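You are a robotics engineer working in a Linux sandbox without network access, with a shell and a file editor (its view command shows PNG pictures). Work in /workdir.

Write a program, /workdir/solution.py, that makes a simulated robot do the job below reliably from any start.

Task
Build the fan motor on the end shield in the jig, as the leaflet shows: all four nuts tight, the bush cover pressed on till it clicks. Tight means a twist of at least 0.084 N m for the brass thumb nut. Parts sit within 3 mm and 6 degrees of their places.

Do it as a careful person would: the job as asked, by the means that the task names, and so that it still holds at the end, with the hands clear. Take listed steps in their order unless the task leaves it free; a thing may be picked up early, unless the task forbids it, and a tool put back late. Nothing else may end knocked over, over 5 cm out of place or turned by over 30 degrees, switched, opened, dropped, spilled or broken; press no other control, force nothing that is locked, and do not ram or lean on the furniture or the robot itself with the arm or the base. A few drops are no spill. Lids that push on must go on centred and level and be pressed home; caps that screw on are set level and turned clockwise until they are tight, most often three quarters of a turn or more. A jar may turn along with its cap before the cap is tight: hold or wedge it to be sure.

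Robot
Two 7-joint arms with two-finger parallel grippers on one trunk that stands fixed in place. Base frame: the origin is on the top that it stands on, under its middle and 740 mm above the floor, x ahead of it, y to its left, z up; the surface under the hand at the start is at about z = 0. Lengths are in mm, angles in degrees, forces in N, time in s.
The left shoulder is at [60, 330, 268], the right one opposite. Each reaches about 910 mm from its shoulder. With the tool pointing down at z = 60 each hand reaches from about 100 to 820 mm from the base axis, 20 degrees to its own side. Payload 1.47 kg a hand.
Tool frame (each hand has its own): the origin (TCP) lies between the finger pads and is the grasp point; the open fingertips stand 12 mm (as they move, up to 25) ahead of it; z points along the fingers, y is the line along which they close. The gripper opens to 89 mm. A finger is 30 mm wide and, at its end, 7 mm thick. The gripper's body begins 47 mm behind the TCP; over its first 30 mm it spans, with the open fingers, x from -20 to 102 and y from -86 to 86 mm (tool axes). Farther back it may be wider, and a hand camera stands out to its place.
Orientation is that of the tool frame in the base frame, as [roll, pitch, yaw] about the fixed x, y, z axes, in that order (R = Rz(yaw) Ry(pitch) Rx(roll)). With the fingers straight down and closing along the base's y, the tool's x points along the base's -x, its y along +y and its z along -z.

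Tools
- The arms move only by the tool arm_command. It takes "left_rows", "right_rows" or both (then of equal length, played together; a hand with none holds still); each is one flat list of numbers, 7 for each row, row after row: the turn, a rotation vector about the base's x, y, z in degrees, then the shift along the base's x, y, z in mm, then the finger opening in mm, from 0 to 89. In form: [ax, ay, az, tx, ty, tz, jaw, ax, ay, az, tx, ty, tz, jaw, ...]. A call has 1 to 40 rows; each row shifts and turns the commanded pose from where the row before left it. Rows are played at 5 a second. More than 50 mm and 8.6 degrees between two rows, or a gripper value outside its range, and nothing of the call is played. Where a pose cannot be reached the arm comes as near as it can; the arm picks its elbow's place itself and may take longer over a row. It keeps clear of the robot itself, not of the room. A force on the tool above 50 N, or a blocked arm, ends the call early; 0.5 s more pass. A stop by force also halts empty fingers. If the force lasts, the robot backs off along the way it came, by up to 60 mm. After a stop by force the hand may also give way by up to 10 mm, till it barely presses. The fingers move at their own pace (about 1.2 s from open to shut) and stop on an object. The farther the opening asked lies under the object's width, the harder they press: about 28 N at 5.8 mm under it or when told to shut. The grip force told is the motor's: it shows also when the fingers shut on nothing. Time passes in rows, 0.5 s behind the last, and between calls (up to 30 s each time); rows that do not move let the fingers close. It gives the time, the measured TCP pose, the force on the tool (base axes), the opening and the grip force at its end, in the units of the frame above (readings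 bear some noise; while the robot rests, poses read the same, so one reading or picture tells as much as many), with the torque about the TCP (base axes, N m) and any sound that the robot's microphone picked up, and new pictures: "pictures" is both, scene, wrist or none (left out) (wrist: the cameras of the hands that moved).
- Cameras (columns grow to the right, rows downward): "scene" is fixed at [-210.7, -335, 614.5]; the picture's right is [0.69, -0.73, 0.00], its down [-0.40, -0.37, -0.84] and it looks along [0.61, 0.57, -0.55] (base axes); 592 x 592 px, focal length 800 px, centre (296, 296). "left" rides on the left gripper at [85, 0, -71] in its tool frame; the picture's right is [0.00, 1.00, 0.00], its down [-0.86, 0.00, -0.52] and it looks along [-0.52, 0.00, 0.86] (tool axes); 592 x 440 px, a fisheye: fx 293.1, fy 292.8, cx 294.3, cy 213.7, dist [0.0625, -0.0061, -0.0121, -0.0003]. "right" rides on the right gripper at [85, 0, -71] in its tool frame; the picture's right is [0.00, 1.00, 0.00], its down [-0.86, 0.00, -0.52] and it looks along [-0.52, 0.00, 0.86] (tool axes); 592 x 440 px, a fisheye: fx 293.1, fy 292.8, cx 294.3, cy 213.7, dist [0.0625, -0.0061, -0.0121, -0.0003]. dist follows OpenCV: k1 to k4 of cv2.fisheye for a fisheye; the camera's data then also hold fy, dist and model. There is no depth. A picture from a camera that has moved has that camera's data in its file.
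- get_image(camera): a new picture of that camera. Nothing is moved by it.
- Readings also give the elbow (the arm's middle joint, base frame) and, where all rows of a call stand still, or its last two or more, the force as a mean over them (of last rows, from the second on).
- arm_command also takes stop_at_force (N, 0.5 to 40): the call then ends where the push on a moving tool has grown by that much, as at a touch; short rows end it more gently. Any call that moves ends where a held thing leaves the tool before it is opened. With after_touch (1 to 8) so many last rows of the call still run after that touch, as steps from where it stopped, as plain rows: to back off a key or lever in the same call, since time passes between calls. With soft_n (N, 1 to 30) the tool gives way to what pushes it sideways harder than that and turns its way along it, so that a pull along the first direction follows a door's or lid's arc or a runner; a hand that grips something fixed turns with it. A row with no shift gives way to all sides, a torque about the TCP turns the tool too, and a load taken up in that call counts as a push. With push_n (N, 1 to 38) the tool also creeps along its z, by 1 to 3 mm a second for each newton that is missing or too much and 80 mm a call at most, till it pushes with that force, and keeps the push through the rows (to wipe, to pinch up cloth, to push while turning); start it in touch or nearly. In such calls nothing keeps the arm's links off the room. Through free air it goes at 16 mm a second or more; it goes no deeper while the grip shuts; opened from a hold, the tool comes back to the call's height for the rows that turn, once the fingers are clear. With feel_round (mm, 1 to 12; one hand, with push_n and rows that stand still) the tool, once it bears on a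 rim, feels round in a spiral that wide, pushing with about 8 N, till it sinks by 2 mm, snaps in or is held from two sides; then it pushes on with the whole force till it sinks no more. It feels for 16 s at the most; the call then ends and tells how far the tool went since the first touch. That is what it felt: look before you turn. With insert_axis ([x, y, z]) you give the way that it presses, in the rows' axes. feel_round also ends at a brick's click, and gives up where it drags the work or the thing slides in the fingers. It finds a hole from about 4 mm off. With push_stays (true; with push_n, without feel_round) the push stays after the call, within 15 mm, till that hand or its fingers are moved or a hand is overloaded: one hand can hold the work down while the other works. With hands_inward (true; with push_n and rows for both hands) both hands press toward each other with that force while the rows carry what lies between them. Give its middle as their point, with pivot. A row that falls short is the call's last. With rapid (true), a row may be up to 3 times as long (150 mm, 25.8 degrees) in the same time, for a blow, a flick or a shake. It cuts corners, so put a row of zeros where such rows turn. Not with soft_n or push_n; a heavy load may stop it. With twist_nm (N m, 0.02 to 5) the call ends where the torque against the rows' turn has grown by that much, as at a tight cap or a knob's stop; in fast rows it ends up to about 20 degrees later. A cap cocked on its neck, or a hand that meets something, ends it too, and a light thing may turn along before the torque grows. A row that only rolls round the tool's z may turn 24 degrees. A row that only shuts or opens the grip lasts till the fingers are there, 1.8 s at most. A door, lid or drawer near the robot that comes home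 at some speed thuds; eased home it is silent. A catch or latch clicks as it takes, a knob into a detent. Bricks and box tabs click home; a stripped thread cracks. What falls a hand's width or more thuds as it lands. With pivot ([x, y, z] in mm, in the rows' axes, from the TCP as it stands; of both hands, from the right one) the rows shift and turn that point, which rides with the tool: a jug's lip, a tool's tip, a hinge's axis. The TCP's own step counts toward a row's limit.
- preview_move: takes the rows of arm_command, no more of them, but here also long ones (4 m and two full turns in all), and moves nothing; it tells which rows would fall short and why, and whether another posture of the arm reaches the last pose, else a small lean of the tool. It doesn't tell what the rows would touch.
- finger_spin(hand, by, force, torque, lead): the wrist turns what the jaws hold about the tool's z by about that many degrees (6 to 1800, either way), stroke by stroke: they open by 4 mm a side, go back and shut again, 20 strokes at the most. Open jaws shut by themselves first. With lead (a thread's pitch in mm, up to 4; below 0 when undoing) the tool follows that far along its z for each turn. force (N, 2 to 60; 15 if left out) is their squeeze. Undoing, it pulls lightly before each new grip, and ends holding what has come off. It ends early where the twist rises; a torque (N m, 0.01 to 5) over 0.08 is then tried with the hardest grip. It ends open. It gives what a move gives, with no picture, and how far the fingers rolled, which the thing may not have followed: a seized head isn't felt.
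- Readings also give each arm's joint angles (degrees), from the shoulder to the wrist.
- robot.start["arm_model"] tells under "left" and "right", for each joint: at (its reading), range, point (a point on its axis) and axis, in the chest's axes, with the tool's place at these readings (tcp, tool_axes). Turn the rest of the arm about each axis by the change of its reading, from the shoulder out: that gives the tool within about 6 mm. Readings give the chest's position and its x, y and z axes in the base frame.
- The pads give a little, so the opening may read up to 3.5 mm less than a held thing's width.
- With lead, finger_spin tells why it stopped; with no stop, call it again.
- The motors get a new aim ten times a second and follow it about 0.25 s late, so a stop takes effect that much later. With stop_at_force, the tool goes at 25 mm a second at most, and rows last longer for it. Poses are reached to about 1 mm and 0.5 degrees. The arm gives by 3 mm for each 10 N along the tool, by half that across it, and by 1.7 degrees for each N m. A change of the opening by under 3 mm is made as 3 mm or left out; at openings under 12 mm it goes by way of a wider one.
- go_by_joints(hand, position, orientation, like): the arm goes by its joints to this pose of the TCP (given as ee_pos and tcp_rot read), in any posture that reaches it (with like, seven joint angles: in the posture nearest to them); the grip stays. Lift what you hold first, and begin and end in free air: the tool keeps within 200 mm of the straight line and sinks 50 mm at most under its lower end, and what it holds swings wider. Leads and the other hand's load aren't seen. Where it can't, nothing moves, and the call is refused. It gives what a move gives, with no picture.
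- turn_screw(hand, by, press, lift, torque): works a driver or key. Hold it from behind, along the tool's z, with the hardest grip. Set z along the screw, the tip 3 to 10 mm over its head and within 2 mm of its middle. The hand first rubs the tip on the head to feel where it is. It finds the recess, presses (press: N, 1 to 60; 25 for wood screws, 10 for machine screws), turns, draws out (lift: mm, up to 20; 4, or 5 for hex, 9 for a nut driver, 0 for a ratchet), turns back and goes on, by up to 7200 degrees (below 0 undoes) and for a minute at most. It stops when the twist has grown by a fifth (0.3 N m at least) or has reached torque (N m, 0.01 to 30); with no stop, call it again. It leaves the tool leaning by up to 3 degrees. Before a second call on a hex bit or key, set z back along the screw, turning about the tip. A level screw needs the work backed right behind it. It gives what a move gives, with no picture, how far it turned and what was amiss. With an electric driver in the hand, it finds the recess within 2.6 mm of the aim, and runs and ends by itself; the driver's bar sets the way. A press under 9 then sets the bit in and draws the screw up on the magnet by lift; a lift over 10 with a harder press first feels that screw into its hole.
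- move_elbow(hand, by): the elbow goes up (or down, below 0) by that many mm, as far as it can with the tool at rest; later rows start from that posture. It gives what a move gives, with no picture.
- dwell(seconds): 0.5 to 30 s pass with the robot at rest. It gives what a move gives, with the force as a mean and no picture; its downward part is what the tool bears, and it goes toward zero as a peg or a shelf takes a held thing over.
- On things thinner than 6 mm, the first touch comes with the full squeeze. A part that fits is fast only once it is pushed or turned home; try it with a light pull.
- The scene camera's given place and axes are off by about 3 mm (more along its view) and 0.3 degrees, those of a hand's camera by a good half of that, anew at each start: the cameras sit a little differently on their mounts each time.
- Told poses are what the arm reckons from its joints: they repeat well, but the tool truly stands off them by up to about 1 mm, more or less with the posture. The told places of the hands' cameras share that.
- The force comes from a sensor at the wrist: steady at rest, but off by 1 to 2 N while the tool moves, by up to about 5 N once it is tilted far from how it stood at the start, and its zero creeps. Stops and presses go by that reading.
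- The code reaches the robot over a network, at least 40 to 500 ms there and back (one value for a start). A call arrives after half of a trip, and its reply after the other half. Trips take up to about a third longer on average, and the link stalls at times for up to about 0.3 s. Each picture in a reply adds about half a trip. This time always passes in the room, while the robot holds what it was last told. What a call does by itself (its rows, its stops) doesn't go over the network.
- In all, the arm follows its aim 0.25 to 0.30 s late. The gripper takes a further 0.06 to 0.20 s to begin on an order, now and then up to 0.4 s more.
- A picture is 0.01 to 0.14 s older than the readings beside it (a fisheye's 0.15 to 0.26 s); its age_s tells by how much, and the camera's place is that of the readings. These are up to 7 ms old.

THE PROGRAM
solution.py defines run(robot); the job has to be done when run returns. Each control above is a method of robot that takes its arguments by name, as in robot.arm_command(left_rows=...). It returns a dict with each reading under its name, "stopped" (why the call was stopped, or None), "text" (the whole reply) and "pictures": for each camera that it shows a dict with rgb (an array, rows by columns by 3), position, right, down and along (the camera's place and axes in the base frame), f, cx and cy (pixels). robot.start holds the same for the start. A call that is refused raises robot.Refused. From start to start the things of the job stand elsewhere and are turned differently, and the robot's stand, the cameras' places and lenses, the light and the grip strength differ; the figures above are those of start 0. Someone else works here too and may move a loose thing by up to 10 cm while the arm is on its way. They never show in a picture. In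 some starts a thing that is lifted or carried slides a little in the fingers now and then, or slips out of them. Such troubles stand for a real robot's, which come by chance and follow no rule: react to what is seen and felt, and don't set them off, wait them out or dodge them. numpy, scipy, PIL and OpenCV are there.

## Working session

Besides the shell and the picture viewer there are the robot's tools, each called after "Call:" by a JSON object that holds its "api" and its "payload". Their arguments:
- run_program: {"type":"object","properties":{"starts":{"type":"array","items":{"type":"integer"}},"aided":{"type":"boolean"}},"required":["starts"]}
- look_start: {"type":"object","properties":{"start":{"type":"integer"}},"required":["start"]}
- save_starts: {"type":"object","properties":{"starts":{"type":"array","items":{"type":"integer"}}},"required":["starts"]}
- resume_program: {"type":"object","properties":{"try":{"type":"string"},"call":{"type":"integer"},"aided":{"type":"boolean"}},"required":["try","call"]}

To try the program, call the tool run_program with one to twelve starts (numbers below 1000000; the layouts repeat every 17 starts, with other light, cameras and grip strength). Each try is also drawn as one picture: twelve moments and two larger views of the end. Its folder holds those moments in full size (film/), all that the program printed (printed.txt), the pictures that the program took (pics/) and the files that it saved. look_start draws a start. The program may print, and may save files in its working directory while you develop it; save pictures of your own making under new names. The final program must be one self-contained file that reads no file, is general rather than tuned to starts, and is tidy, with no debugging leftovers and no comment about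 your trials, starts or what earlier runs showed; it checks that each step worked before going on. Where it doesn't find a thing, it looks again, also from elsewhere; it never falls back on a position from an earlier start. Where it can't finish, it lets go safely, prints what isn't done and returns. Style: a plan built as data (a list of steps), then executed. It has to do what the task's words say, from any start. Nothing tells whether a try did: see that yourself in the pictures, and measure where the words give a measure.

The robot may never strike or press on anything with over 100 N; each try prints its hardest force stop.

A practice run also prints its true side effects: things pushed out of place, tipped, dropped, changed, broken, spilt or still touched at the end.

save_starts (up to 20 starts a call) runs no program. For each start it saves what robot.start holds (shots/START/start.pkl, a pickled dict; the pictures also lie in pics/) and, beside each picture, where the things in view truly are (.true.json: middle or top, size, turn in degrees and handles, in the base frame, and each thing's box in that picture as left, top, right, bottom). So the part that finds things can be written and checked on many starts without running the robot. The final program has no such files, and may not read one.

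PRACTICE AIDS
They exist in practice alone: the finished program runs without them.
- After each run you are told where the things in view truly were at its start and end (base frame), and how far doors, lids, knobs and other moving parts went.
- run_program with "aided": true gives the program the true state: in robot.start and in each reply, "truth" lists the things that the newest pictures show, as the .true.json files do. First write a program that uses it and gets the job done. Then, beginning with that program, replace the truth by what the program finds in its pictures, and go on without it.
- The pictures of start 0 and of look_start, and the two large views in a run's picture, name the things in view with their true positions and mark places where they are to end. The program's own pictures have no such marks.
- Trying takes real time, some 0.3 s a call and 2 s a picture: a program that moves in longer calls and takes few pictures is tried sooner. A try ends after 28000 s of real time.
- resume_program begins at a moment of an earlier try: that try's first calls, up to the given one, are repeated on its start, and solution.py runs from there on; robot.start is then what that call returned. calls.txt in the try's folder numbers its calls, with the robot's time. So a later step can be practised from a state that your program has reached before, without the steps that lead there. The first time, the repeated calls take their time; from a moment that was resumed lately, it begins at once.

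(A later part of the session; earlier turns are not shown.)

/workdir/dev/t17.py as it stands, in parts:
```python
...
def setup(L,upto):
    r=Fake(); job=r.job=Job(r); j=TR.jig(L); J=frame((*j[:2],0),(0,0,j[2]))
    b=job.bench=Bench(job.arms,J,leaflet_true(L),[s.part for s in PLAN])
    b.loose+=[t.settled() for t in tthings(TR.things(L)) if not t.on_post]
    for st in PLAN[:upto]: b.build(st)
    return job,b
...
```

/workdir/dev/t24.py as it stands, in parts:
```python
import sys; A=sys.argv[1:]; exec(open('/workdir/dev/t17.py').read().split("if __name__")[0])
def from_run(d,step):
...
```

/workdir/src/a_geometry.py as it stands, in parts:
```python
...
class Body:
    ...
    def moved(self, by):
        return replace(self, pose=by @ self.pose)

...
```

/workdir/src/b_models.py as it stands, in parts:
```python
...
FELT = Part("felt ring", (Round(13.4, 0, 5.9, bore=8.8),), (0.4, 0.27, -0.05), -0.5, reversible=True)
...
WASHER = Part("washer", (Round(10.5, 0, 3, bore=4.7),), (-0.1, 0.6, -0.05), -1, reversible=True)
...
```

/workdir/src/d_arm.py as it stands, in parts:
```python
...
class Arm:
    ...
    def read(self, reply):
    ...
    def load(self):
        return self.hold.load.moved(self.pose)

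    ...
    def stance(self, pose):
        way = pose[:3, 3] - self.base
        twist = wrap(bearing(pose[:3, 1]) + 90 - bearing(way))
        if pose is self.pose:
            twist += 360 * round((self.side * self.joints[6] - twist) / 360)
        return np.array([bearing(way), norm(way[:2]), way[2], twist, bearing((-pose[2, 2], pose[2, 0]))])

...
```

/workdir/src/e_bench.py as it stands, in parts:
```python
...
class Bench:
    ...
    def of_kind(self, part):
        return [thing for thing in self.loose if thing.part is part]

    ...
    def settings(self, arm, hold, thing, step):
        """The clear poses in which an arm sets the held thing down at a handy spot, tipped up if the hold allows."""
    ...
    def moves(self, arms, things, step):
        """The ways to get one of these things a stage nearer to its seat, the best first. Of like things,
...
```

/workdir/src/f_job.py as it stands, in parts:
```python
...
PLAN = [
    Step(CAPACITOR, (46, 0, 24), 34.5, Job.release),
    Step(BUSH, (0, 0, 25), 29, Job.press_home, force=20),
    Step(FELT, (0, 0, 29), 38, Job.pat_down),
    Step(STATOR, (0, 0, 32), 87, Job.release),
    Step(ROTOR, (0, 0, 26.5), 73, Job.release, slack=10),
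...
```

```bash
cd /workdir; cat src/a_geometry.py src/b_models.py
```

```text
"""Builds the fan motor on the end shield in the jig, step by step as the leaflet shows.

Lengths are in mm, angles in degrees, forces in N. A pose is a 4 x 4 matrix. The hand cameras
find the jig and the parts by matching their models; touch tells whether a part has gone home.
"""
from contextlib import suppress
from dataclasses import dataclass, replace
from functools import cached_property, lru_cache
from itertools import islice, pairwise, product
from operator import itemgetter

import cv2
import numpy as np
from numpy.linalg import inv, norm
from scipy.spatial.transform import Rotation, Slerp


class Trouble(Exception):
    """Something did not go as planned; the step may be tried again."""


class Impasse(Exception):
    """A part is lost, or it is in the motor but not home; the job cannot go on."""


# ---------------------------------------------------------------- poses and solids

def frame(shift=(0, 0, 0), turn=(0, 0, 0)):
    pose = np.eye(4)
    pose[:3, :3] = Rotation.from_rotvec(turn, degrees=True).as_matrix()
    pose[:3, 3] = shift
    return pose


def raised(pose, height):
    return frame((0, 0, height)) @ pose


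def hand_pose(point, facing, lean=0):
    """Fingers down, with the camera on the side of that bearing. A lean raises the camera."""
    return frame(point, (0, 0, facing)) @ frame(turn=(180, 0, 0)) @ frame(turn=(0, lean, 0))


def apply(pose, points):
    return np.asarray(points, float) @ pose[:3, :3].T + pose[:3, 3]


def unit(vector):
    return vector / np.maximum(norm(vector, axis=-1, keepdims=True), 1e-9)


def wrap(angle, period=360):
    return (angle + period / 2) % period - period / 2


def bearing(vector):
    return np.degrees(np.arctan2(vector[1], vector[0]))


def heading(angle):
    return np.array([np.cos(np.radians(angle)), np.sin(np.radians(angle)), 0])


def corner(one, other, opposite):
    """The angle between two sides of a triangle."""
    return np.degrees(np.arccos(np.clip((one ** 2 + other ** 2 - opposite ** 2) / (2 * one * other), -1, 1)))


def apart(one, other):
    """The level distance between two poses."""
    return norm(one[:2, 3] - other[:2, 3])


def turn_between(one, other):
    return np.degrees(Rotation.from_matrix(one[:3, :3].T @ other[:3, :3]).magnitude())


def stride(one, other):
    """About how far the outermost part of a hand goes from one pose to the other."""
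    return norm(one[:3, 3] - other[:3, 3]) + 2 * turn_between(one, other)


def glide(poses, step):
    """The same way, in even steps of that length and 8 degrees at the most."""
    turns = Rotation.from_matrix([pose[:3, :3] for pose in poses])
    points = np.array([pose[:3, 3] for pose in poses])
    times = np.cumsum([0] + [max(norm(a[:3, 3] - b[:3, 3]) / step, turn_between(a, b) / 8, 1e-6)
                             for a, b in pairwise(poses)])
    ticks = np.linspace(0, times[-1], int(np.ceil(times[-1])) + 1)
    points = np.transpose([np.interp(ticks, times, axis) for axis in points.T])
    return list(map(frame, points, Slerp(times, turns)(ticks).as_rotvec(degrees=True)))


def line(start, end):
    return np.linspace(start, end, int(np.clip(norm(np.subtract(end, start)) / 1.5, 2, 30)) + 1)


@dataclass(frozen=True)
class Round:
    """A cylinder along z, maybe with a bore. One without height is only a ring to look for."""
    radius: float
    low: float
    high: float
    x: float = 0
    y: float = 0
    bore: float = 0

    def shifted(self, x, y, z):
        return replace(self, x=self.x + x, y=self.y + y, low=self.low + z, high=self.high + z)

    def at(self, angle, radius, height):
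        return np.stack(np.broadcast_arrays(self.x + radius * np.cos(angle),
                                            self.y + radius * np.sin(angle), height), -1)

    def edges(self, eye):
        rings = {(radius, height) for radius in (self.radius, self.bore) if radius
                 for height in (self.low, self.high)}
        edges = [self.at(np.linspace(0, 2 * np.pi, int(np.clip(4 * radius, 10, 60))), radius, height)
                 for radius, height in sorted(rings)]
        if self.high > self.low:
            way = eye[:2] - (self.x, self.y)
            spread = np.arccos(self.radius / max(norm(way), self.radius))
            for angle in np.arctan2(way[1], way[0]) + np.array([spread, -spread]):
                edges.append(line(self.at(angle, self.radius, self.low), self.at(angle, self.radius, self.high)))
        return edges

    def crossing(self, start, way, grow):
        """For which t the lines start + t * way enter and leave."""
        offset = start[..., :2] - (self.x, self.y)
        square = (way[..., :2] ** 2).sum(-1)
        middle = -(offset * way[..., :2]).sum(-1) / square
        half = np.sqrt(np.maximum(middle ** 2 - ((offset ** 2).sum(-1) - (self.radius + grow) ** 2) / square, 0))
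        low, high = ((level - start[..., 2]) / way[..., 2] for level in (self.low - grow, self.high + grow))
        half = half * (self.high > self.low)
        return np.maximum(middle - half, np.minimum(low, high)), np.minimum(middle + half, np.maximum(low, high))

    def distance(self, points):
        side = np.hypot(points[..., 0] - self.x, points[..., 1] - self.y) - self.radius
        end = np.maximum(self.low - points[..., 2], points[..., 2] - self.high)
        return np.hypot(np.maximum(side, 0), np.maximum(end, 0)) + np.minimum(np.maximum(side, end), 0)


@dataclass(frozen=True)
class Block:
    """A box, given by its range along each axis."""
    x: tuple
    y: tuple
    z: tuple

    def shifted(self, *by):
        return Block(*((low + shift, high + shift) for (low, high), shift in zip((self.x, self.y, self.z), by)))

    def edges(self, eye):
        corners = list(product(self.x, self.y, self.z))
        return [line(a, b) for a, b in product(corners, corners) if a < b and np.not_equal(a, b).sum() == 1]

    def crossing(self, start, way, grow):
        low, high = np.transpose([self.x, self.y, self.z])
        near, far = (low - grow - start) / way, (high + grow - start) / way
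        return np.minimum(near, far).max(-1), np.maximum(near, far).min(-1)

    def distance(self, points):
        low, high = np.transpose([self.x, self.y, self.z])
        beyond = np.maximum(low - points, points - high)
        return norm(np.maximum(beyond, 0), axis=-1) + np.minimum(beyond.max(-1), 0)


@lru_cache(maxsize=None)
def wireframe(shape):
    return np.vstack([edge[::2] for solid in shape for edge in solid.edges(np.array([1e4, 0, 0]))])


@dataclass(frozen=True, eq=False)
class Body:
    """A tuple of solids at a pose."""
    shape: tuple
    pose: np.ndarray

    def moved(self, by):
        return replace(self, pose=by @ self.pose)

    @cached_property
    def points(self):
        return apply(self.pose, wireframe(self.shape))

    @cached_property
    def bounds(self):
        return self.points.min(0), self.points.max(0)

    @property
    def middle(self):
        points = wireframe(self.shape)
        return apply(self.pose, (points.min(0) + points.max(0)) / 2)

    def outline(self, eye):
        """Points on the edges that face the eye, and the way that the edges run there."""
        edges = [apply(self.pose, edge) for solid in self.shape for edge in solid.edges(apply(inv(self.pose), eye))]
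        points = np.vstack([edge[1:-1] for edge in edges])
        tangents = unit(np.vstack([edge[2:] - edge[:-2] for edge in edges]))
        shown = ~self.hides(points, eye)
        return points[shown], tangents[shown]

    def distance(self, points):
        local = apply(inv(self.pose), points)
        return np.min([solid.distance(local) for solid in self.shape], axis=0)

    def clears(self, other, margin):
        for one, two in ((self, other), (other, self)):
            low, high = two.bounds[0] - margin, two.bounds[1] + margin
            if (one.bounds[0] > high).any() or (one.bounds[1] < low).any():
                return True
            near = one.points[((one.points > low) & (one.points < high)).all(1)]
            if len(near) and two.distance(near).min() < margin:
                return False
        return True

    def hides(self, points, eye, grow=-0.15):
        back = inv(self.pose)
        start = apply(back, points)
        way = apply(back, eye) - start
        way[abs(way) < 1e-6] = 1e-6
        hidden = np.zeros(start.shape[:-1], bool)
        for solid in self.shape:
            enter, leave = solid.crossing(start, way, grow)
            hidden |= (enter < leave) & (leave > 0) & (enter < 1)
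        return hidden


# ---------------------------------------------------------------- the hand, the bench and the parts

CAMERA = frame((85, 0, -70.5), (0, -31.15, 0)) @ frame(turn=(0, 0, 90))
WRIST_POINT = (0, 0, -247)
SHOULDER = (0, 0, 268)      # from an arm's base
UPPER_ARM, FOREARM, CRANK = 297.7, 351.2, 76
STUDS = ((-23, -23), (-23, 23), (23, 23), (23, -23))


def reach_of_tips(width):
    """How far the fingertips stand ahead of the TCP."""
    return np.sqrt(55 ** 2 - (width / 2 - 9) ** 2) - 30.04


@lru_cache(maxsize=None)
def hand_shape(width):
    half, tip = width / 2, reach_of_tips(width)
    knuckle = max(60, half + 42)
    finger = [((-15, 15), (half, half + 7), (tip - 40, tip)),
              ((-9, 9), (half, half + 13), (tip - 55, tip - 9)),
              ((-11, 11), (half, half + 26), (tip - 62, tip - 34)),
              ((-11, 11), (half, knuckle), (-80, tip - 50))]
    return (*(Block(x, side, z) for x, y, z in finger for side in (y, (-y[1], -y[0]))),
            Block((-21, 21), (-52, 52), (-80, -47)), Block((-38, 38), (-52, 52), (-165, -80)),
            Block((-55, -30), (-18, 18), (-123, -80)), Block((38, 112), (-17, 17), (-125, -78)),
            Round(50, -290, -165))


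ROBOT = (*(solid for y in (-330, 330) for solid in (Round(64, 0, 16, 60, y), Round(50, 0, 200, 60, y),
                                                    Round(62, 200, 340, 60, y),
                                                    Block((-30, 20), (y - 22, y + 22), (20, 75)))),
         Round(48, 0, 85), Block((-110, 73), (-27, 27), (85, 110)),
         *(Round(32, 110 + 50 * rung, 160 + 50 * rung, -10 - 15 * rung) for rung in range(10)))
JIG = (Block((-54.4, 74.4), (-69.4, 69.4), (0, 20)), Block((-41.6, 41.6), (-41.6, 41.6), (20, 28)),
       *(Round(3.5, 20, 20.5, x, y) for x in (-45, 65) for y in (-60, 60)))
REAR_SHIELD = (Block((35.3, 56.7), (-21.3, 21.3), (24, 34.5)), Round(11.4, 24, 29, bore=8.7),
               *(Round(5, 24, 40.7, x, y) for x, y in STUDS), *(Round(2, 40.7, 95, x, y) for x, y in STUDS))
SHAFT_TIP = (Round(3.8, 100, 124.1), Round(2.6, 125.5, 125.5), Round(2.8, 125.5, 125.5))
RACK = (Block((104, 136), (130, 306), (0, 8)), Round(5, 8, 25, 120, 165),
        Round(9, 8, 28, 120, 220), Round(9, 8, 28, 120, 275), Block((-2, 42), (238, 282), (0, 14)))
WALLS = (Block((435, 600), (-900, 900), (0, 900)), Block((-500, 600), (615, 800), (0, 900)),
         Block((-500, 600), (-1000, -860), (0, 900)), Block((150, 435), (-900, -650), (0, 130)))
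BEYOND_BENCH = (Block((-900, -365), (-1200, 1200), (-5, 1)),)
LEAFLET = tuple(Block((10 * rung - 4, 196), (-211, 211), (20 * rung, 20 * rung + 20)) for rung in range(14))


@dataclass(frozen=True, eq=False)
class Part:
    name: str
    shape: tuple            # standing the right way up, with the middle of its foot at the origin
    tone: tuple             # against that of the bench mat
    grip: float             # the height of the fingertips over its foot
    symmetry: int = 0       # the least turn about z that leaves it the same; 0 if it is round
    reversible: bool = False

    @property
    def height(self):
        return max(wireframe(self.shape)[:, 2])

    @lru_cache(maxsize=None)
    def resting(self):
        """For each side that it may rest on, the ways in which it may be turned."""
        sides = [((0, 0, 0), range(0, self.symmetry or 1, 15))]
        if self.height > 10:
            sides.append(((0, 90, 0), range(0, 360, 10 if self.height > 50 else 20)))
        if self.symmetry == 180:
            sides.append(((90, 0, 0), range(0, 180, 15)))
        return [[Thing(self.shape, frame(turn=(0, 0, yaw)) @ frame(turn=tip), self).settled() for yaw in yaws]
                for tip, yaws in sides]


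@dataclass(frozen=True, eq=False)
class Thing(Body):
    part: Part
    ends_known: bool = False

    @property
    def upright(self):
        return self.pose[2, 2] > 0.7

    @property
    def lying(self):
        return abs(self.pose[2, 2]) <= 0.7

    @property
    def on_post(self):
        return self.upright and self.pose[2, 3] > 10

    def flipped(self):
        """The thing with its ends swapped."""
        middle = apply(self.pose, wireframe(self.shape[:1]).mean(0) * (0, 0, 1))
        return self.moved(frame(middle, (0, 0, 180) if self.lying else 180 * self.pose[:3, 0]) @ frame(-middle))

    def twins(self):
        """The thing in each pose that looks the same."""
        if not self.lying:
            return [replace(self, pose=self.pose @ frame(turn=(0, 0, yaw)))
                    for yaw in range(0, 360, self.part.symmetry or 15)]
        either_way = self.part.reversible or self.part is NUT and not self.ends_known
        return [self, self.flipped()] if either_way else [self]

    def settled(self):
        """The thing as it comes to rest on the bench."""
        axis = self.pose[:3, 2]
        normal = np.cross(axis, unit(axis * ((1, 1, 0) if self.lying else (0, 0, 1))))
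        turn = unit(normal) * np.degrees(np.arcsin(norm(normal)))
        thing = self.moved(frame(self.middle, turn) @ frame(-self.middle))
        return thing.moved(frame((0, 0, -thing.bounds[0][2])))


CAPACITOR = Part("capacitor", (Block((-7.5, 7.5), (-17.8, 17.8), (0, 26.5)),
                               *(Block((-0.4, 0.4), (y - 2.4, y + 2.4), (26.5, 31)) for y in (-10, 10))),
                 (-0.55, 0.18, 0.09), 15, 180)
BUSH = Part("bush", (Round(7.7, 0, 12.8, bore=4.8),), (-0.3, 0.42, -0.26), 6.5, reversible=True)
FELT = Part("felt ring", (Round(13.4, 0, 5.9, bore=8.8),), (0.4, 0.27, -0.05), -0.5, reversible=True)
STATOR = Part("stator", (Block((-29, 29), (-29, 29), (8.2, 32.2)), Round(24.5, 0, 40.7, bore=19.6),
                         *(Round(2.65, 32.2, 32.2, x, y) for x, y in STUDS)), (-0.45, 0.43, -0.04), 14, 90)
ROTOR = Part("rotor", (Round(15.2, 13.7, 37.6), Round(3.8, 0, 98.5)), (0, 0.17, 0.13), 80)
SPACER = Part("spacer", (Round(7.3, 0, 11.9, bore=4.6),), (-0.3, -0.08, 0.38), 3, reversible=True)
WASHER = Part("washer", (Round(10.5, 0, 3, bore=4.7),), (-0.1, 0.6, -0.05), -1, reversible=True)
FRONT_SHIELD = Part("front shield", (Block((-29, 29), (-29, 29), (17, 20.3)), Round(11.2, 20.3, 25, bore=9.2),
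                                     *(Round(5, 0, 17, x, y) for x, y in STUDS),
                                     *(Round(2.4, 20.3, 20.3, x, y) for x, y in STUDS)), (0.38, 0.19, 0.13), 13, 90)
NUT = Part("nut", (Round(6.3, 0, 17),), (-0.1, 0.3, -0.42), 7)
COVER = Part("cover", (Round(17, 0, 16.4, bore=5.1),), (-0.5, 0.18, 0.12), 8)
COLLAR = Part("collar", (Round(9, 0, 15.9, bore=4.5),), (0.48, 0.2, 0.09), 4, reversible=True)
RINGS_ON_POSTS = ((WASHER, (120, 165, 20)), (FELT, (120, 220, 20)), (FELT, (120, 275, 20)))
```

```bash
cd /workdir; cat src/c_vision.py; cat dev/t28.py; cat dev/t17.py; cat dev/probe3.py; cat dev/wrap.py; cat dev/build.sh
```

```text
# ---------------------------------------------------------------- pictures

TRIALS = np.random.default_rng(0).normal(size=(3000, 6)) * np.linspace(0, 1.3, 3000)[:, None] ** 0.5


def sample(image, pixels, blend=cv2.INTER_LINEAR):
    pixels = np.atleast_2d(pixels).astype(np.float32)
    grid = pixels.reshape(len(pixels), -1, 2)
    values = cv2.remap(image, grid, None, blend, borderMode=cv2.BORDER_REPLICATE)
    return values.reshape(pixels.shape[:-1] + image.shape[2:])


def tone(rgb):
    """Brightness, redness and blueness, all as logarithms."""
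    logs = np.log(np.maximum(rgb, 0) + 6)
    return np.stack([logs.mean(-1), logs[..., 0] - logs[..., 1], logs[..., 2] - logs[..., 1]], -1)


class View:
    """A hand camera's picture, and where it was taken from."""

    def __init__(self, picture, tool, width, mount):
        self.rgb = cv2.GaussianBlur(picture["rgb"].astype(np.float32), (0, 0), 0.7)
        self.focal = np.array([picture["f"], picture["fy"]])
        self.middle = np.array([picture["cx"], picture["cy"]])
        self.lens = np.polynomial.Polynomial([0, 1, *np.c_[np.zeros(4), picture["dist"]].ravel()])
        self.tool, self.width = tool, width
        self.pose = tool @ mount
        self.eye = self.pose[:3, 3]
        self.hand = Body(hand_shape(round(width)), tool)
        self.slopes = [cv2.Sobel(self.rgb, -1, *order, scale=1 / 8) for order in ((1, 0), (0, 1))]

    def project(self, points):
        local = apply(inv(self.pose), points)
        off_axis = np.minimum(np.arctan2(norm(local[..., :2], axis=-1), local[..., 2]), 1.3)
        return self.middle + self.focal * unit(local[..., :2]) * self.lens(off_axis)[..., None]

    def locate(self, pixels, height):
        """Where the rays of these pixels come down to that height."""
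        flat = (pixels - self.middle) / self.focal
        angles = np.linspace(0, 1.3, 200)
        off_axis = np.interp(norm(flat, axis=-1, keepdims=True), self.lens(angles), angles)
        ray = np.concatenate([unit(flat) * np.sin(off_axis), np.cos(off_axis)], -1) @ self.pose[:3, :3].T
        return self.eye + ray * (height - self.eye[2]) / np.minimum(ray[..., 2:], -0.05)

    def shows(self, points, blockers=(), margin=1.5):
        pixels = self.project(points)
        shown = (pixels > 3).all(-1) & (pixels < np.array(self.rgb.shape[1::-1]) - 4).all(-1)
        shown &= norm((pixels - self.middle) / self.focal, axis=-1) < 1.12
        for blocker in blockers:
            shown[shown] = ~blocker.hides(points[shown], self.eye, margin)
        return shown

    @cached_property
    def ground(self):
        """The point of the bench behind every other pixel."""
        rows, columns = np.mgrid[:self.rgb.shape[0]:2, :self.rgb.shape[1]:2]
        return self.locate(np.dstack([columns, rows]) + 0.5, 0)

    def open_ground(self, known):
        """Marks the pixels that show the bench, or something on it other than the known bodies."""
        shown = self.shows(self.ground, [self.hand, *known], 3) & (norm(self.ground - self.eye, axis=-1) < 750)
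        return cv2.resize(shown.astype(np.float32), self.rgb.shape[1::-1], interpolation=cv2.INTER_NEAREST)

    def mat_tone(self, ground):
        away = norm(self.ground - self.tool[:3, 3] * (1, 1, 0), axis=-1) + 1e4 * (ground[::2, ::2] == 0)
        return np.median(tone(self.rgb[::2, ::2][away <= max(250, np.percentile(away, 1))]), axis=0)

    def edges_near(self, pixels, normals, reach):
        """How strong an edge runs across each normal, in half pixels from -reach to reach."""
        spots = pixels[:, None] + np.arange(-reach, reach + 0.1, 0.5)[:, None] * normals[:, None]
        across, down = (sample(slope, spots, cv2.INTER_CUBIC) for slope in self.slopes)
        x, y = normals.T[..., None, None]
        return np.maximum(norm(across * x + down * y, axis=-1) - 0.5 * norm(down * x - across * y, axis=-1), 0)

    def fit(self, body, spread, blockers=(), axes=np.eye(4)):
        """Lays a body's edges on those of the picture. The spread tells how far it may be off along
        and about the axes. Returns the body where it is seen, and the share of its edges found."""
        about = axes.copy()
        about[:3, 3] = body.middle
        spread, state = np.array(spread, float), np.zeros(6)

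        def guess():
            return body.moved(about @ frame(*np.reshape(state * spread, (2, 3))) @ inv(about))

        for reach in (None, 2.5, 2, 1.5, 1.5):
            points, tangents = guess().outline(self.eye)
            shown = self.shows(points, blockers)
            if shown.sum() < 12:
                return body, 0
            points, tangents = points[shown], tangents[shown]
            pixels = self.project(points)
            normals = unit(self.project(points + 0.1 * tangents) - pixels)[:, ::-1] * (-1, 1)
            pull = np.stack([10 * ((self.project(points + 0.1 * axis) - pixels) * normals).sum(1)
                             for axis in about[:3, :3].T], 1)
            effect = np.c_[pull, np.radians(np.cross(apply(inv(about), points), pull))] * spread
            if reach is None:
                state = self.rough_fit(pixels, normals, effect)
                continue
            offset, trust = self.nearest_edges(pixels, normals, reach)
            step = np.zeros(6)
            for _ in range(6):
                miss = offset - effect @ step
                weight = 3 * trust / (1 + (miss / (0.35 * reach)) ** 2) ** 2
                step += np.linalg.solve(effect.T * weight @ effect + np.eye(6),
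                                        effect.T @ (weight * miss) - state - step)
            state = state + step
        gaps = norm(pixels[:, None] - pixels, axis=-1) * norm(body.middle - self.eye) / self.focal[0]
        crowding = np.exp(-(gaps / 0.9) ** 2).sum(1)
        return guess(), np.average(trust * (abs(offset - effect @ step) < 0.8), weights=1 / crowding)

    def rough_fit(self, pixels, normals, effect):
        reach = int(np.clip(3 * norm(effect, axis=1).max(), 3, 30))
        strength = self.edges_near(pixels, normals, reach)
        strength = (strength / (cv2.dilate(strength, np.ones((1, 9))) + 2)) ** 2
        places = np.clip(np.rint(2 * (TRIALS @ effect.T + reach)).astype(int), 0, 4 * reach)
        votes = strength[np.arange(len(pixels)), places].mean(1)
        return TRIALS[np.argmax(votes - 0.005 * (TRIALS ** 2 * effect.any(0)).sum(1))]

    def nearest_edges(self, pixels, normals, reach):
        strength = self.edges_near(pixels, normals, reach + 0.5)
        before, here, after = strength[:, :-2], strength[:, 1:-1], strength[:, 2:]
        offsets = np.arange(-reach, reach + 0.1, 0.5)
        peaks = here * (here >= before) * (here > after)
        best = np.arange(len(pixels)), np.argmax(peaks * np.exp(-(offsets / reach) ** 2), axis=1)
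        between = 0.25 * (before - after)[best] / np.minimum((before + after - 2 * here)[best], -1e-6)
        return offsets[best[1]] + np.clip(between, -0.25, 0.25), peaks[best] ** 2 / (peaks[best] ** 2 + 9)


class Search:
    """What a picture shows on the bench besides the known bodies."""

    def __init__(self, view, known):
        self.view = view
        self.ground = view.open_ground(known)
        self.mat = view.mat_tone(self.ground)
        bright, red, blue = np.moveaxis(tone(cv2.GaussianBlur(view.rgb, (0, 0), 0.6)) - self.mat, -1, 0)
        other = (np.hypot(red, blue) > 0.125) | (bright < -0.85) | (bright > 0.55)
        other = cv2.morphologyEx((other * self.ground).astype(np.uint8), cv2.MORPH_CLOSE, np.ones((2, 2)))
        outlines = cv2.findContours(other, cv2.RETR_EXTERNAL, cv2.CHAIN_APPROX_NONE)[0]
        self.things = cv2.drawContours(other, outlines, -1, 1, cv2.FILLED) * self.ground

    def blobs(self):
        """The middle and the half width, in pixels, of each thick spot."""
        depth = cv2.GaussianBlur(cv2.distanceTransform(self.things.astype(np.uint8), cv2.DIST_L2, 5), (0, 0), 1)
        while depth.max() > 1.6:
            row, column = np.unravel_index(depth.argmax(), depth.shape)
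            yield np.array([column, row]), depth[row, column]
            cv2.circle(depth, (int(column), int(row)), int(1.4 * depth[row, column] + 2), 0, cv2.FILLED)

    def match(self, body, slack):
        """Slides a body's picture by up to slack pixels. Returns how well its top covers a thing with
        nothing round it, the body at that place, and the tone that it covers. Sides are left out, as
        they mirror the mat."""
        solids = [apply(body.pose, wireframe((solid,))) for solid in body.shape]
        pixels = self.view.project(np.vstack(solids))
        corner = np.floor(pixels.min(0)).astype(int) - 6
        size = np.ceil(pixels.max(0)).astype(int) + 7 - corner
        top, whole = np.zeros((2, *size[::-1]), np.float32)
        for points in solids:
            pixels = np.rint(self.view.project(points) - corner).astype(np.int32)
            high = points[:, 2] >= points[:, 2].max() - min(0.55 * np.ptp(points[:, 2]), 9)
            cv2.fillConvexPoly(top, cv2.convexHull(pixels[high]), 1)
            cv2.fillConvexPoly(whole, cv2.convexHull(pixels), 1)
        halo = cv2.dilate(whole, np.ones((9, 9))) - cv2.dilate(whole, np.ones((3, 3)))

        def cut(image, start, extent):
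            return cv2.warpAffine(image, np.c_[np.eye(2), -start], tuple(map(int, extent)), flags=cv2.INTER_NEAREST)

        (covered, spilt), (seen, seen_round) = (
            [cv2.matchTemplate(cut(image, corner - slack, size + 2 * slack), mask, cv2.TM_CCORR) / mask.sum()
             for mask in (top, halo)] for image in (self.things, self.ground))
        scores = covered / np.maximum(seen, 0.3) ** 0.7 - spilt / np.maximum(seen_round, 0.3)
        shift = np.array(np.unravel_index(scores.argmax(), scores.shape)[::-1]) - slack
        weight = top * cut(self.things, corner + shift, size) + 1e-6
        colour = np.tensordot(weight, cut(self.view.rgb, corner + shift, size), 2) / weight.sum()
        middle = body.middle
        place = self.view.locate(self.view.project(middle) + shift, middle[2])
        return scores.max(), body.moved(frame(place - middle)), tone(colour) - self.mat

    def likeness(self, thing, slack):
        score, thing, colour = self.match(thing, slack)
        return score * tone_likeness(colour, thing.part), thing

    def sees(self, thing):
        """The share of a thing that this picture shows."""
        return sample(self.ground, self.view.project(thing.points)).mean()

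    def misses(self, thing):
        """Whether the picture shows that a thing is gone from its place."""
        if self.sees(thing) < 0.85:
            return False
        score, _, colour = self.match(thing, 6)
        return score < 0.15 or tone_likeness(colour, thing.part) < 0.07

    def guesses(self, parts, known):
        """For each blob that is no known thing and each part that it may be, where that part would be."""
        view = self.view
        for pixel, half_width in self.blobs():
            if any(thing.hides(view.locate(pixel, 0), view.eye, 3) for thing in known):
                continue
            patch = cv2.getRectSubPix(view.rgb, (int(1.5 * half_width) + 1,) * 2, pixel.astype(float))
            colour = tone(patch.mean((0, 1))) - self.mat
            size = half_width * norm(view.locate(pixel, 15) - view.eye) / view.focal[0]
            for part in parts:
                expected = np.sort(np.ptp(wireframe(part.shape[:1]), axis=0)[:2])[0] / 2
                if not 0.45 < size / expected < 2.2 or tone_likeness(colour, part) < 0.1:
                    continue
                for ways in part.resting():
                    tries = [self.likeness(self.placed(thing, pixel), 2 + int(half_width / 2)) for thing in ways]
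                    chosen = []
                    for score, thing in sorted(tries, key=itemgetter(0), reverse=True):
                        if score > 0.25 and all(turn_between(thing.pose, other) > 25 for other in chosen):
                            chosen.append(thing.pose)
                            yield view.fit(thing, (2.5, 2.5, 0, 0, 0, 5), [view.hand])
                        if len(chosen) == (5 if part is ROTOR else 1):
                            break

    def placed(self, body, pixel):
        """The body with the top of its first solid at that pixel."""
        points = apply(body.pose, wireframe(body.shape[:1]))
        top = np.append(points[:, :2].mean(0), points[:, 2].max())
        return body.moved(frame(self.view.locate(pixel, top[2]) - top))


def tone_likeness(colour, part):
    return 1 / (1 + norm((colour - part.tone) / (1.1, 0.2, 0.22)) ** 4)


def identify(searches, wanted, known=()):
    """The new things that agree best with all these pictures, for as many wanted parts as are seen."""
    ranked = []
    for search in searches:
        for thing, share in search.guesses(dict.fromkeys(wanted), known):
            witnesses = [other for other in searches if other is search or other.sees(thing) > 0.85]
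            score = np.average([other.likeness(thing, 3)[0] for other in witnesses],
                               weights=[norm(other.view.eye - thing.middle) ** -2 for other in witnesses])
            usual = thing.part is ROTOR or thing.upright != (thing.part is NUT)
            nearness = 1 - norm(search.view.eye - thing.middle) / 3000
            ranked.append((score * (0.25 + share) * nearness * (1 if usual else 0.8), thing))
    wanted, found = list(wanted), []
    for score, thing in sorted(ranked, key=itemgetter(0), reverse=True):
        clear = all(min(other.distance(thing.middle), thing.distance(other.middle)) > 3 for other in (*known, *found))
        if score > 0.3 and thing.part in wanted and clear:
            wanted.remove(thing.part)
            found.append(thing)
    return found


def find_jig(views):
    """The jig's pose: the motor's axis, with x toward the capacitor's pocket."""
    fits = [(0, None)]
    for view in views:
        search = Search(view, [Body(ROBOT, np.eye(4))])
        for pixel, half_width in search.blobs():
            if not 40 < half_width * norm(view.locate(pixel, 20) - view.eye) / view.focal[0] < 90:
                continue
            jigs = [Body(JIG[:1], frame(turn=(0, 0, yaw))) for yaw in range(0, 90, 6)]
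            score, jig, _ = max((search.match(search.placed(jig, pixel), 15) for jig in jigs), key=itemgetter(0))
            for yaw in range(0, 360, 90) if score > 0.5 else ():
                pose = jig.pose @ frame((10, 0, 0), (0, 0, yaw)) @ frame((-10, 0, 0))
                body, share = view.fit(Body(JIG + REAR_SHIELD, pose), (5, 5, 0, 0, 0, 3), [view.hand])
                fits.append((share * search.sees(body), body.pose))
    share, pose = max(fits, key=itemgetter(0))
    return pose if share > 0.4 else None


def find_leaflet(views, jig):
    """The pose of the middle of the leaflet's lower edge, where its pale sheet meets the mat."""
    sheet = [(0.5 * z, y, z) for z in (3, 8) for y in range(-203, 204, 29)]
    sheet += [(0.5 * z, y, z) for z in (5, 15, 25) for y in (-205, 205)]
    mat = [(-4, y, 0) for y in range(-203, 204, 29)] + [(x, y, 0) for x in (0, 5, 10) for y in (-218, 218)]
    maps = []
    for view in views:
        search = Search(view, [Body(ROBOT, np.eye(4)), Body(JIG + RACK + WALLS, jig)])
        bright, red, _ = np.moveaxis(tone(view.rgb) - search.mat, -1, 0)
        pale = np.clip(np.minimum(bright / 0.4, red / 0.15), 0, 1) * 2 - 1
        maps.append(np.dstack([pale * search.ground, search.ground]).astype(np.float32))
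    pose, score = jig, 0
    for grid in ((range(120, 290, 5), range(-200, 201, 40), range(-14, 15, 2)),
                 (range(-6, 7, 2), range(-80, 81, 4), range(-2, 3))):
        poses = [pose @ frame((x, y, 0), (0, 0, yaw)) for x, y, yaw in product(*grid)]
        points = np.array([apply(option, sheet + mat) for option in poses])
        votes = sum(sample(image, view.project(points)) for view, image in zip(views, maps))
        scores = (votes[..., 0] / (votes[..., 1] + 0.3) * np.repeat([1, -1], [len(sheet), len(mat)])).mean(1)
        pose, score = poses[scores.argmax()], scores.max()
    return pose if score > 0.4 else None


def find_tip(view, jig, sway, blockers):
    """The shift from the motor's axis to the shaft's tip, which may lean that far aside."""
    blockers = [*blockers, Body((Round(4, 0, 108),), jig)]
    shifts = [(x, y, 0) for x, y in product(1.2 * np.arange(-3, 4), repeat=2) if np.hypot(x, y) < sway]
    fits = [view.fit(Body(SHAFT_TIP, frame(shift) @ jig), (0.8, 0.8, 0, 0, 0, 0), blockers) for shift in shifts]
    tip, _ = max(fits, key=lambda fit: fit[1] - 0.01 * apart(fit[0].pose, jig))
    return frame((tip.pose - jig)[:3, 3])


def examine(view, thing, expected):
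    """Tries each way in which a thing may rest about there on a close picture, and favours the expected one.
    Returns the thing as it is seen, and how well."""
    def refined(guess, favour):
        for spread in (3, 1):
            guess, share = view.fit(guess, (spread, spread, 0, 0, 0, 2 * spread), [view.hand])
        return guess, favour * share * ((2 + shading(view, guess)) / 3 if thing.part is NUT and share else 1)

    pixel = view.project(thing.middle)
    others = [thing, *(way.moved(frame(view.locate(pixel, way.middle[2]) - way.middle))
                       for ways in thing.part.resting() for way in ways)]
    tries = [refined(expected, 1.1), *(refined(other, 1) for other in others if not expected.on_post)]
    return max(tries, key=itemgetter(1))


def shading(view, nut):
    """How well the bright spots on a nut are those that face up; its other faces mirror the dark mat."""
    pixels = view.project(nut.points)
    pixels = np.dstack(np.meshgrid(*np.linspace(pixels.min(0), pixels.max(0), 30).T)).reshape(-1, 2)
    rays = view.locate(pixels, 0) - view.eye
    enter, leave = nut.shape[0].crossing(apply(inv(nut.pose), view.eye), rays @ nut.pose[:3, :3], -0.5)
    points = (view.eye + rays * enter[:, None])[enter < leave]
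    upward = nut.distance(points + (0, 0, 0.05)) - nut.distance(points)
    return np.corrcoef(upward, tone(sample(view.rgb, pixels[enter < leave]))[:, 0])[0, 1]


def hollowness(view, nut):
    """How much darker than the rest of it the middle of the end is that is taken for a nut's top."""
    nut, _ = view.fit(nut, (0.7, 0.7, 0, 0, 0, 2), [view.hand])
    x, y = np.mgrid[-4.5:4.6:0.5, -4.5:4.6:0.5].reshape(2, -1)
    x, y = x[np.hypot(x, y) < 4.6], y[np.hypot(x, y) < 4.6]
    bright = tone(sample(view.rgb, view.project(apply(nut.pose, np.c_[x, y, 0 * x + nut.part.height]))))[:, 0]
    return np.median(bright) - np.percentile(bright[np.hypot(x, y) < 2.6], 15)
import sys; exec(open('/workdir/dev/t24.py').read().split("if __name__=='__main__':\n  job,b=from")[0])
job,b=from_run('/workdir/runs/020_start98',12); t=b.of_kind(BUSH)[0]; seen=[]
for th,m in islice(b.moves(job.arms,[t],PLAN[12]),200):
    if not any(stride(m.grasp,g)<1 for g in seen): seen.append(m.grasp); print(m.arm.name,m.arm.stance(m.grasp).round(1),m.hold.load.middle.round(1))
job,b=from_run('/workdir/runs/020_start96',6); t=b.of_kind(WASHER)[0]; th,m=next(b.moves(job.arms,[t],PLAN[6])); h=replace(m.hold,useful=False)
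print([m.arm.stance(r).round(1) for r in islice(b.settings(m.arm,h,t,PLAN[6]),3)])
import sys; sys.argv=sys.argv[:1]+[]; exec(open('/workdir/dev/dry.py').read())
def setup(L,upto):
    r=Fake(); job=r.job=Job(r); j=TR.jig(L); J=frame((*j[:2],0),(0,0,j[2]))
    b=job.bench=Bench(job.arms,J,leaflet_true(L),[s.part for s in PLAN])
    b.loose+=[t.settled() for t in tthings(TR.things(L)) if not t.on_post]
    for st in PLAN[:upto]: b.build(st)
    return job,b
def cands(b,job,t,useful=False):
    for hold,arm in product(holds(t,useful),job.arms):
        for tw in t.twins():
            g=tw.pose@inv(hold.load.pose); way=glide([g,above(g,hold),raised(above(g,hold),75)],20)
            m=max([m for m in (0,1,2,3,5,7,10) if all(b.admits(arm,p,hold.width+OPENING,m,t) for p in way)],default=-1)
            k=max([m for m in (-10,-5,0,1,2,3,5,7,10) if all(arm.reaches(p,m) for p in way)],default=-99)
            yield arm,hold,g,m,k
if __name__=='__main__':
  job,b=setup(6,11); t=min(b.of_kind(NUT),key=lambda t:norm(t.middle-(165,-322,6)))
  for arm,hold,g,m,k in cands(b,job,t):
    if m>=0 and k>-99: print(arm.name[0],arm.stance(g).round(),'w%.0f'%hold.width,'aside %.0f'%hold.load.middle[0],'clear',m,'reach',k)
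def _run(robot):
    job = Job(robot); job.survey([s.part for s in PLAN]); b = job.bench
    if norm(b.motor.pose[:2, 3] - (250, 14)) < 10:
        b.loose = [t for t in b.loose if t.part is not BUSH or t.middle[1] > 200]
        step = PLAN[1]
        arms = job.arms
        for k in range(3):
            try:
                thing, move = job.choose([job.right], b.of_kind(BUSH), step)
                job.travel(move.arm, above(move.grasp, move.hold), move.hold.width + OPENING)
                thing = b.inspect(move.arm.look(), thing)
                thing, move = job.choose([job.right], [thing], step)
                job.take(thing, move); job.set_down(move.arm, move.release); break
            except job.troubles as e: log('TROUBLE', e)
        job.carry_out(step)
        return job.leave(step)
    for step in (PLAN[6], PLAN[2]):
        for k in range(5):
            try:
                job.recover(step)
                if step.part is FELT and k: b.loose = [t for t in b.loose if t.part is not FELT or not t.on_post]
                move = job.fetch(step); arm = move.arm
                job.travel(arm, b.lookout(move.release, arm.hold)); job.check_load(arm)
                for _ in range(2): arm.rise(45, 45); arm.rise(-45, 45)
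                job.check_load(arm)
            except job.troubles as e: log('TROUBLE', e)
    job.leave(step)


# ======== development wrapper ========
import pickle as _pk, hashlib as _hl, time as _tm, traceback as _tb
np.set_printoptions(precision=1, suppress=True, linewidth=250)
_LOG = open('log.txt', 'w'); _META = open('meta.pkl', 'wb'); _T0 = _tm.time()
_N = {'bronze bush':BUSH,'wound stator':STATOR,'cage rotor':ROTOR,'blue spacer':SPACER,'front end shield':FRONT_SHIELD,'white shaft collar':COLLAR,'box capacitor':CAPACITOR,'brass thumb nut':NUT,'black bush cover':COVER,'felt oil ring':FELT,'red fibre washer':WASHER}
class _S: n = 0; truth = None; job = None; clock = 0; tag = ''; step = -1
def log(*a): print(*a, file=_LOG, flush=True)
def _save(**k): _pk.dump(k, _META); _META.flush()
def _d(t): return f'{t.part.name}@{t.middle} ax{t.pose[:3,2].round(2).tolist()} yaw{bearing(t.pose[:3,0]):.0f}'
def _true(t):
    c = [x for x in _S.truth or [] if _N.get(x['name']) is t.part]
    return min(c, key=lambda x: norm(x['centre'] - t.middle)) if c else None
def _ts(t):
    x = _true(t); return '' if not x else f"TRUE {x['centre']} yaw {x['yaw']} tilt {x['tilt']} z {x['foot_top_z']}"
def _aside(o, h):
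    b = np.array([60, 330 if h == 'left' else -330, 0]); w = o[h+'_ee_pos'] + Rotation.from_euler('xyz', o[h+'_tcp_rot'], degrees=True).apply((0, 0, -247))
    return np.cross(unit((w - b) * (1, 1, 0)), o[h+'_elbow'] - b)[2]
class _Proxy:
    def __init__(s, r): s.r = r; s.start = r.start; s.Refused = r.Refused
    def __getattr__(s, name):
        def call(**kw):
            try: o = getattr(s.r, name)(**kw)
            except s.Refused as e: log('  REFUSED', name, e); raise
            finally: _S.n += 1
            h = kw.get('hand') or ('left' if 'left_rows' in kw else 'right'); rows = kw.get(h + '_rows', [])
            ex = [l[:230] for l in o['text'].split('\n') if not l.startswith(('left_', 'right_', 'chest', 'clock', 'left joints', 'right joints', 'truth', 'head pan', 'hardest press', 'stops so far'))]
            ex = ['TOUCH' if 'as was asked' in l else l for l in ex]
            if name == 'preview_move':
                if 'every row' not in o['text']: log('  .', _S.n, 'preview', h[0], ex)
                return o
            if o.get('pictures'): _S.truth = o.get('truth')
            _S.clock = o['clock']; opt = {k: v for k, v in kw.items() if 'rows' not in k and k not in ('hand', 'like', 'orientation', 'position')}
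            log('  .', _S.n, f"{o['clock']:.0f}s", h[0], name if name != 'arm_command' else f'{len(rows)//7}r j{rows[-1]:.0f}', *(f'{k[:7]}={v}' for k, v in opt.items()), np.array(o[h+'_ee_pos']), 'F', np.array(o[h+'_contact_force']), 'w', o[h+'_width'], o[h+'_finger_force'], 'e%.0f/%.0f' % (o[h+'_joint angles'][2], _aside(o, h)), *ex, *(['OFF', np.round(kw['like']), np.round(o[h+'_joint angles'])] if 'like' in kw and max(abs(np.subtract(kw['like'], o[h+'_joint angles']))) > 8 else []))
            return o
        return call
def _trace(cls, name, before=None, after=None):
    f = getattr(cls, name)
    def g(*a, **k):
        old = _S.tag
        if cls is Job and name != 'check_load': _S.tag = name
        try:
            if before: before(*a, **k)
            r = f(*a, **k)
            if after: after(r, *a, **k)
            return r
        finally: _S.tag = old
    setattr(cls, name, g)
def _state(job):
    b = job.bench
    return b and dict(jig=b.motor.pose, leaflet=b.room[-1].pose, room_jig=b.room[len(ROBOT)].pose, loose=[(t.part.name, t.pose, t.ends_known) for t in b.loose], step=len(PLAN) - len(b.unfitted), mounts=[a.mount for a in job.arms], homes=[a.home for a in job.arms], jaws=[a.jaw for a in job.arms])
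def _shot(r, arm):
    _save(kind='shot', n=_S.n, tag=_S.tag, md5=_hl.md5(r[0]['rgb'].tobytes()).hexdigest(), cam={k: v for k, v in r[0].items() if k != 'rgb'}, tool=r[1], w=r[2], mount=arm.mount, hand=arm.name, truth=_S.truth, state=_state(_S.job), load=arm.hold and (arm.hold.load.part.name, arm.hold.load.pose, arm.hold.width))
_trace(Arm, 'shoot', after=_shot)
def _init(r, job, robot): _S.job = job
_trace(Job, '__init__', after=_init)
def _fit(job, step):
    st = _state(job); log(f"STEP {st['step']} {step.part.name} call {_S.n} t {_S.clock:.0f} real {_tm.time()-_T0:.0f}"); _save(kind='step', n=_S.n, state=st)
_trace(Job, 'fit', before=_fit)
_trace(Job, 'survey', after=lambda r, job, *a: log('SURVEY jig', job.bench.motor.pose[:3, 3], round(bearing(job.bench.motor.pose[:3, 0]), 1), 'missing', [p.name for p in job.bench.missing()]))
_trace(Job, 'find'); _trace(Job, 'fetch'); _trace(Job, 'set_down')
_trace(Job, 'take', before=lambda job, t, m: log(' TAKE', m.arm.name[0], 'use' if m.hold.useful else 'SHIFT', _d(t), m.arm.stance(m.grasp).round(), '>', m.arm.stance(m.release).round()))
_trace(Bench, 'inspect', after=lambda r, b, v, t: log(' INSPECT', _d(t), '->', r and _d(r), 'score %.2f' % _S.score, _ts(r or t)))
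def _cl(job, arm): _S.before = arm.hold.load
_trace(Job, 'check_load', before=_cl, after=lambda r, job, arm, *a: arm.hold and log(' LOAD shift', arm.hold.load.middle - _S.before.middle, 'lean %.1f' % arm.hold.upright_lean, _d(arm.load), _ts(arm.load)))
_trace(Job, 'insert', after=lambda r, job, arm, rel, step: log(' INSERTED', r, 'height %.1f' % job.height(arm, step), 'off', apply(inv(job.bench.motor.pose), arm.load.pose[:3, 3]) - step.seat))
def _vf(r, view, body, *a, **k):
    if body.shape is SHAFT_TIP: return
    if _S.tag in ('insert', 'set_down') or _S.tag == 'survey' and a[0][2] == 2: log('   fit', getattr(getattr(body, 'part', None), 'name', len(body.shape)), 'share %.2f' % r[1], r[0].middle - body.middle, 'turn %.1f' % turn_between(r[0].pose, body.pose))
_ft = find_tip
def find_tip(*a):
    r = _ft(*a); log('   TIP', r[:3, 3]); return r
_ex = examine
def examine(*a):
    r = _ex(*a); _S.score = r[1]; return r
_trace(Arm, 'calibrate', after=lambda r, arm, *a: log('CAL', arm.name, arm.mount[:3, 3] - CAMERA[:3, 3]))
_trace(View, 'fit', after=_vf)
def _after(r, job, step):
    if AIDED_CHECK and _S.truth is not None:
        arm = max(job.arms, key=lambda a: stride(a.pose, a.home)); _S.tag = 'after'; arm.look()
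        log(' AFTER', step.part.name, apply(job.bench.motor.pose, step.seat), _ts(Thing(step.part.shape, job.bench.motor.pose @ frame(step.seat), step.part)))
_trace(Job, 'fit', after=_after)
def _err(name):
    f = getattr(Job, name)
    def g(*a):
        try: return f(*a)
        except BaseException as e: log(' TROUBLE', name, e); raise
    setattr(Job, name, g)
_err('fit'); _err('recover'); _err('survey')
_soe = hollowness
def hollowness(view, nut):
    r = _soe(view, nut); x = _true(nut)
    t = None if not x else x['tilt'] > 90 if nut.upright else bool(heading(x['yaw']) @ nut.pose[:3, 2] > 0)
    log(' OPEN_END %.2f' % r, 'true', t); _save(kind='nut', n=_S.n, pose=nut.pose, said=r, true=t)
    return r
_run = run
def run(robot):
    try: _run(_Proxy(robot))
    except BaseException:
        log(_tb.format_exc()); print(_tb.format_exc()[-300:])
    log(f'END t {_S.clock:.0f} real {_tm.time()-_T0:.0f}')
#!/bin/bash
# build.sh [final | flags...]
cd /workdir; python3 - "$@" <<'PY'
import sys,glob
s='\n\n\n'.join(open(f).read().strip('\n') for f in sorted(glob.glob('src/*.py')))+'\n'
if sys.argv[1:]!=['final']:
    s+='\nAIDED_CHECK=NUT_TRUTH=False\n'+open('dev/wrap.py').read()
    for a in sys.argv[1:]: s+=(open(a).read() if a.endswith('.py') else a)+'\n'
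compile(s,'solution.py','exec'); open('solution.py','w').write(s); print(len(s.split('\n')),'lines')
PY
```

```bash
cd /workdir/dev; export OMP_NUM_THREADS=1; cat > t30.py <<'E'
exec(open('/workdir/dev/t17.py').read().split("if __name__=='__main__':\n  job,b=setup")[0])
import time
for L in (11,0,6):
  for k,P in ((6,WASHER),(2,FELT)):
    job,b=setup(L,k); t=b.of_kind(P)[0]; th,m=next(b.moves(job.arms,[t],PLAN[k])); h=replace(m.hold,useful=False)
    b.loose.remove(t); t0=time.time()
    print(L,P.name,m.arm.name,[m.arm.stance(r).round(1) for r in islice(b.settings(m.arm,h,h.load.moved(m.release),PLAN[k]),2)], time.time()-t0)
E
python3 t30.py; cat dry.py | head -80
```

```text
11 washer left [array([-10. , 360. ,  26.5,   0. ,   0. ]), array([-10. , 360. ,  26.5,  45. ,   0. ])] 0.08011174201965332
11 felt ring left [array([-10. , 360. ,  26.5,   0. ,   0. ]), array([-10. , 360. ,  26.5,  45. ,   0. ])] 0.06392455101013184
0 washer left [array([ -2. , 360. ,  26.5,   0. ,   0. ]), array([ -2. , 360. ,  26.5,  45. ,   0. ])] 0.045252084732055664
0 felt ring left [array([ -2. , 360. ,  26.5,   0. ,   0. ]), array([ -2. , 360. ,  26.5,  45. ,   0. ])] 0.042543888092041016
6 washer left [array([-50. , 400. ,  26.5,   0. ,   0. ]), array([-50. , 400. ,  26.5,  45. ,   0. ])] 0.049271583557128906
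6 felt ring left [array([-42. , 360. ,  26.5,   0. ,   0. ]), array([-42. , 360. ,  26.5, -45. ,   0. ])] 0.04711294174194336
import sys; exec(open('/workdir/dev/T.py').read())
import kin; _m=pickle.load(open('/workdir/shots/0/start.pkl','rb'))['arm_model']; KIN={h:kin.Kin(_m[h]) for h in ('left','right')}
class Fake:
    Refused=OSError
    def __init__(s):
        s.P={'left':hand_pose((321,260,340),-15),'right':hand_pose((321,-260,340),15)}; s.w={'left':88,'right':88}; s.n=0; s.start=s.reply()
    def reply(s):
        o={'stopped':None,'text':''}
        for h,T in s.P.items():
            o[h+'_ee_pos']=T[:3,3]; o[h+'_tcp_rot']=Rotation.from_matrix(T[:3,:3]).as_euler('xyz',degrees=True); o[h+'_width']=s.w[h]; o[h+'_joint angles']=[0]*7; o[h+'_finger_force']=5; o[h+'_contact_force']=[0,0,0]; o[h+'_elbow']=np.array([60,330 if h=='left' else -330,500])
        return o
    def arm_command(s,left_rows=None,right_rows=None,**k):
        h='left' if left_rows else 'right'; R=np.reshape(left_rows or right_rows,(-1,7)); assert len(R)<=40
        for r in R:
            assert norm(r[:3])<8.6 and norm(r[3:6])<50
            T=s.P[h].copy(); T[:3,:3]=frame(turn=r[:3])[:3,:3]@T[:3,:3]; T[:3,3]+=r[3:6]; s.P[h]=T; s.n+=1
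        s.w[h]=max(R[-1,6],s.held); return s.reply()
    held=0; hops=0; worst=(0,); lim=np.zeros(7); j6=(180,0); gap=(99,)
    def go_by_joints(s,hand,position,orientation,like):
        T=frame(position,Rotation.from_euler('xyz',orientation,degrees=True).as_rotvec(degrees=True)); arm=s.job.arms[hand=='right']
        q0,q1=np.array(arm.posture(s.P[hand])),np.array(like); K=KIN[hand]; M=K.fk(q1)[0]
        if stride(M,T)>8: print('IK off',round(stride(M,T)),arm.stance(T).round(),q1.round())
        a,b=arm.stance(s.P[hand].copy()),arm.stance(T); A0=K.fk(q0)[0]
        for u in (.25,.5,.75):
            Q=K.fk(q0+(q1-q0)*u)[0]; N=arm.pose_at(*(a+(b-a)*u)); d=max(norm(apply(Q,p)-apply(N,p)) for p in [(0,0,25),(110,0,-80)])
            s.worst=max(s.worst,(round(d),a.round().tolist(),b.round().tolist()))
            for m in (0,3,6):
                if not s.job.bench.admits(arm,Q,arm.width,m) or arm.hold and not s.job.bench.is_clear([arm.hold.load.moved(Q)],m): s.gap=min(s.gap,(m,a.round().tolist(),b.round().tolist())); break
        s.lim=np.maximum(s.lim,abs(q1)); s.j6=min(s.j6[0],q1[5]),max(s.j6[1],q1[5]); s.hops+=1; s.P[hand]=T; return s.reply()
    def preview_move(s,**k): return {'text':'ok'}
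def dry(L):
    r=Fake(); job=r.job=Job(r); j=TR.jig(L); J=frame((*j[:2],0),(0,0,j[2]))
    b=job.bench=Bench(job.arms,J,leaflet_true(L),[s.part for s in PLAN])
    b.loose+=[t for t in tthings(TR.things(L)) if not t.on_post]
    b.loose=[t.settled() if not t.on_post else t for t in b.loose]
    if b.missing(): print('missing',[p.name for p in b.missing()])
    for a in job.arms:
        a.home=next(p for p in [a.pose_at(az*a.side,260,340) for az in range(60,-46,-15)] if b.admits(a,p,88,40)); job.park(a)
    out=[f'L{L} homes %d %d'%tuple(a.stance(a.home)[0] for a in job.arms)]
    Arm.look=lambda s:None; b.inspect=lambda v,t:t; job.check_load=lambda a:None
    global hollowness
    hollowness=lambda v,n: FLIP and n.lying
    take=job.take
    def tk(t,m):
        r.held=m.hold.width; ok=take(t,m); g=m.arm.stance(m.grasp); e=m.arm.stance(m.release)
        if ok and (V or not(m.hold.useful and (t.upright or t.part is NUT))): out.append(f"{t.part.name[:5]} {m.arm.name[0]} {'use' if m.hold.useful else 'SHIFT'} {g.round().astype(int).tolist()}>{e.round().astype(int).tolist()}")
        return ok
    job.take=tk
    t0=time.process_time()
    for st in PLAN:
        try:
            if not any(t.part is st.part for t in b.loose): raise Trouble('none')
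            m=job.fetch(st); a=m.arm
            job.travel(a,b.lookout(m.release,a.hold)); a.follow([raised(m.release,a.pose[2,3]-m.release[2,3]),m.release]); a.let_go(st.slack); b.build(st); job.withdraw(a)
        except Trouble as e:
            out.append(f'!! {st.part.name}: {e}'); b.build(st)
            for a in job.arms: a.hold=None; r.P[a.name]=a.home; a.read(r.reply())
    print(('\n   ' if V else ' | ').join(out),'| cpu %.0f rows %d hops %d'%(time.process_time()-t0,r.n,r.hops),*(['\n     dev',r.worst,'gap',r.gap,'lim',r.lim.round(),np.round(r.j6)] if os.environ.get('K') else []),flush=True)
V=int(os.environ.get('V',0)); FLIP=bool(int(os.environ.get('FLIP',0)))
for L in map(int,sys.argv[1:]): dry(L)
```

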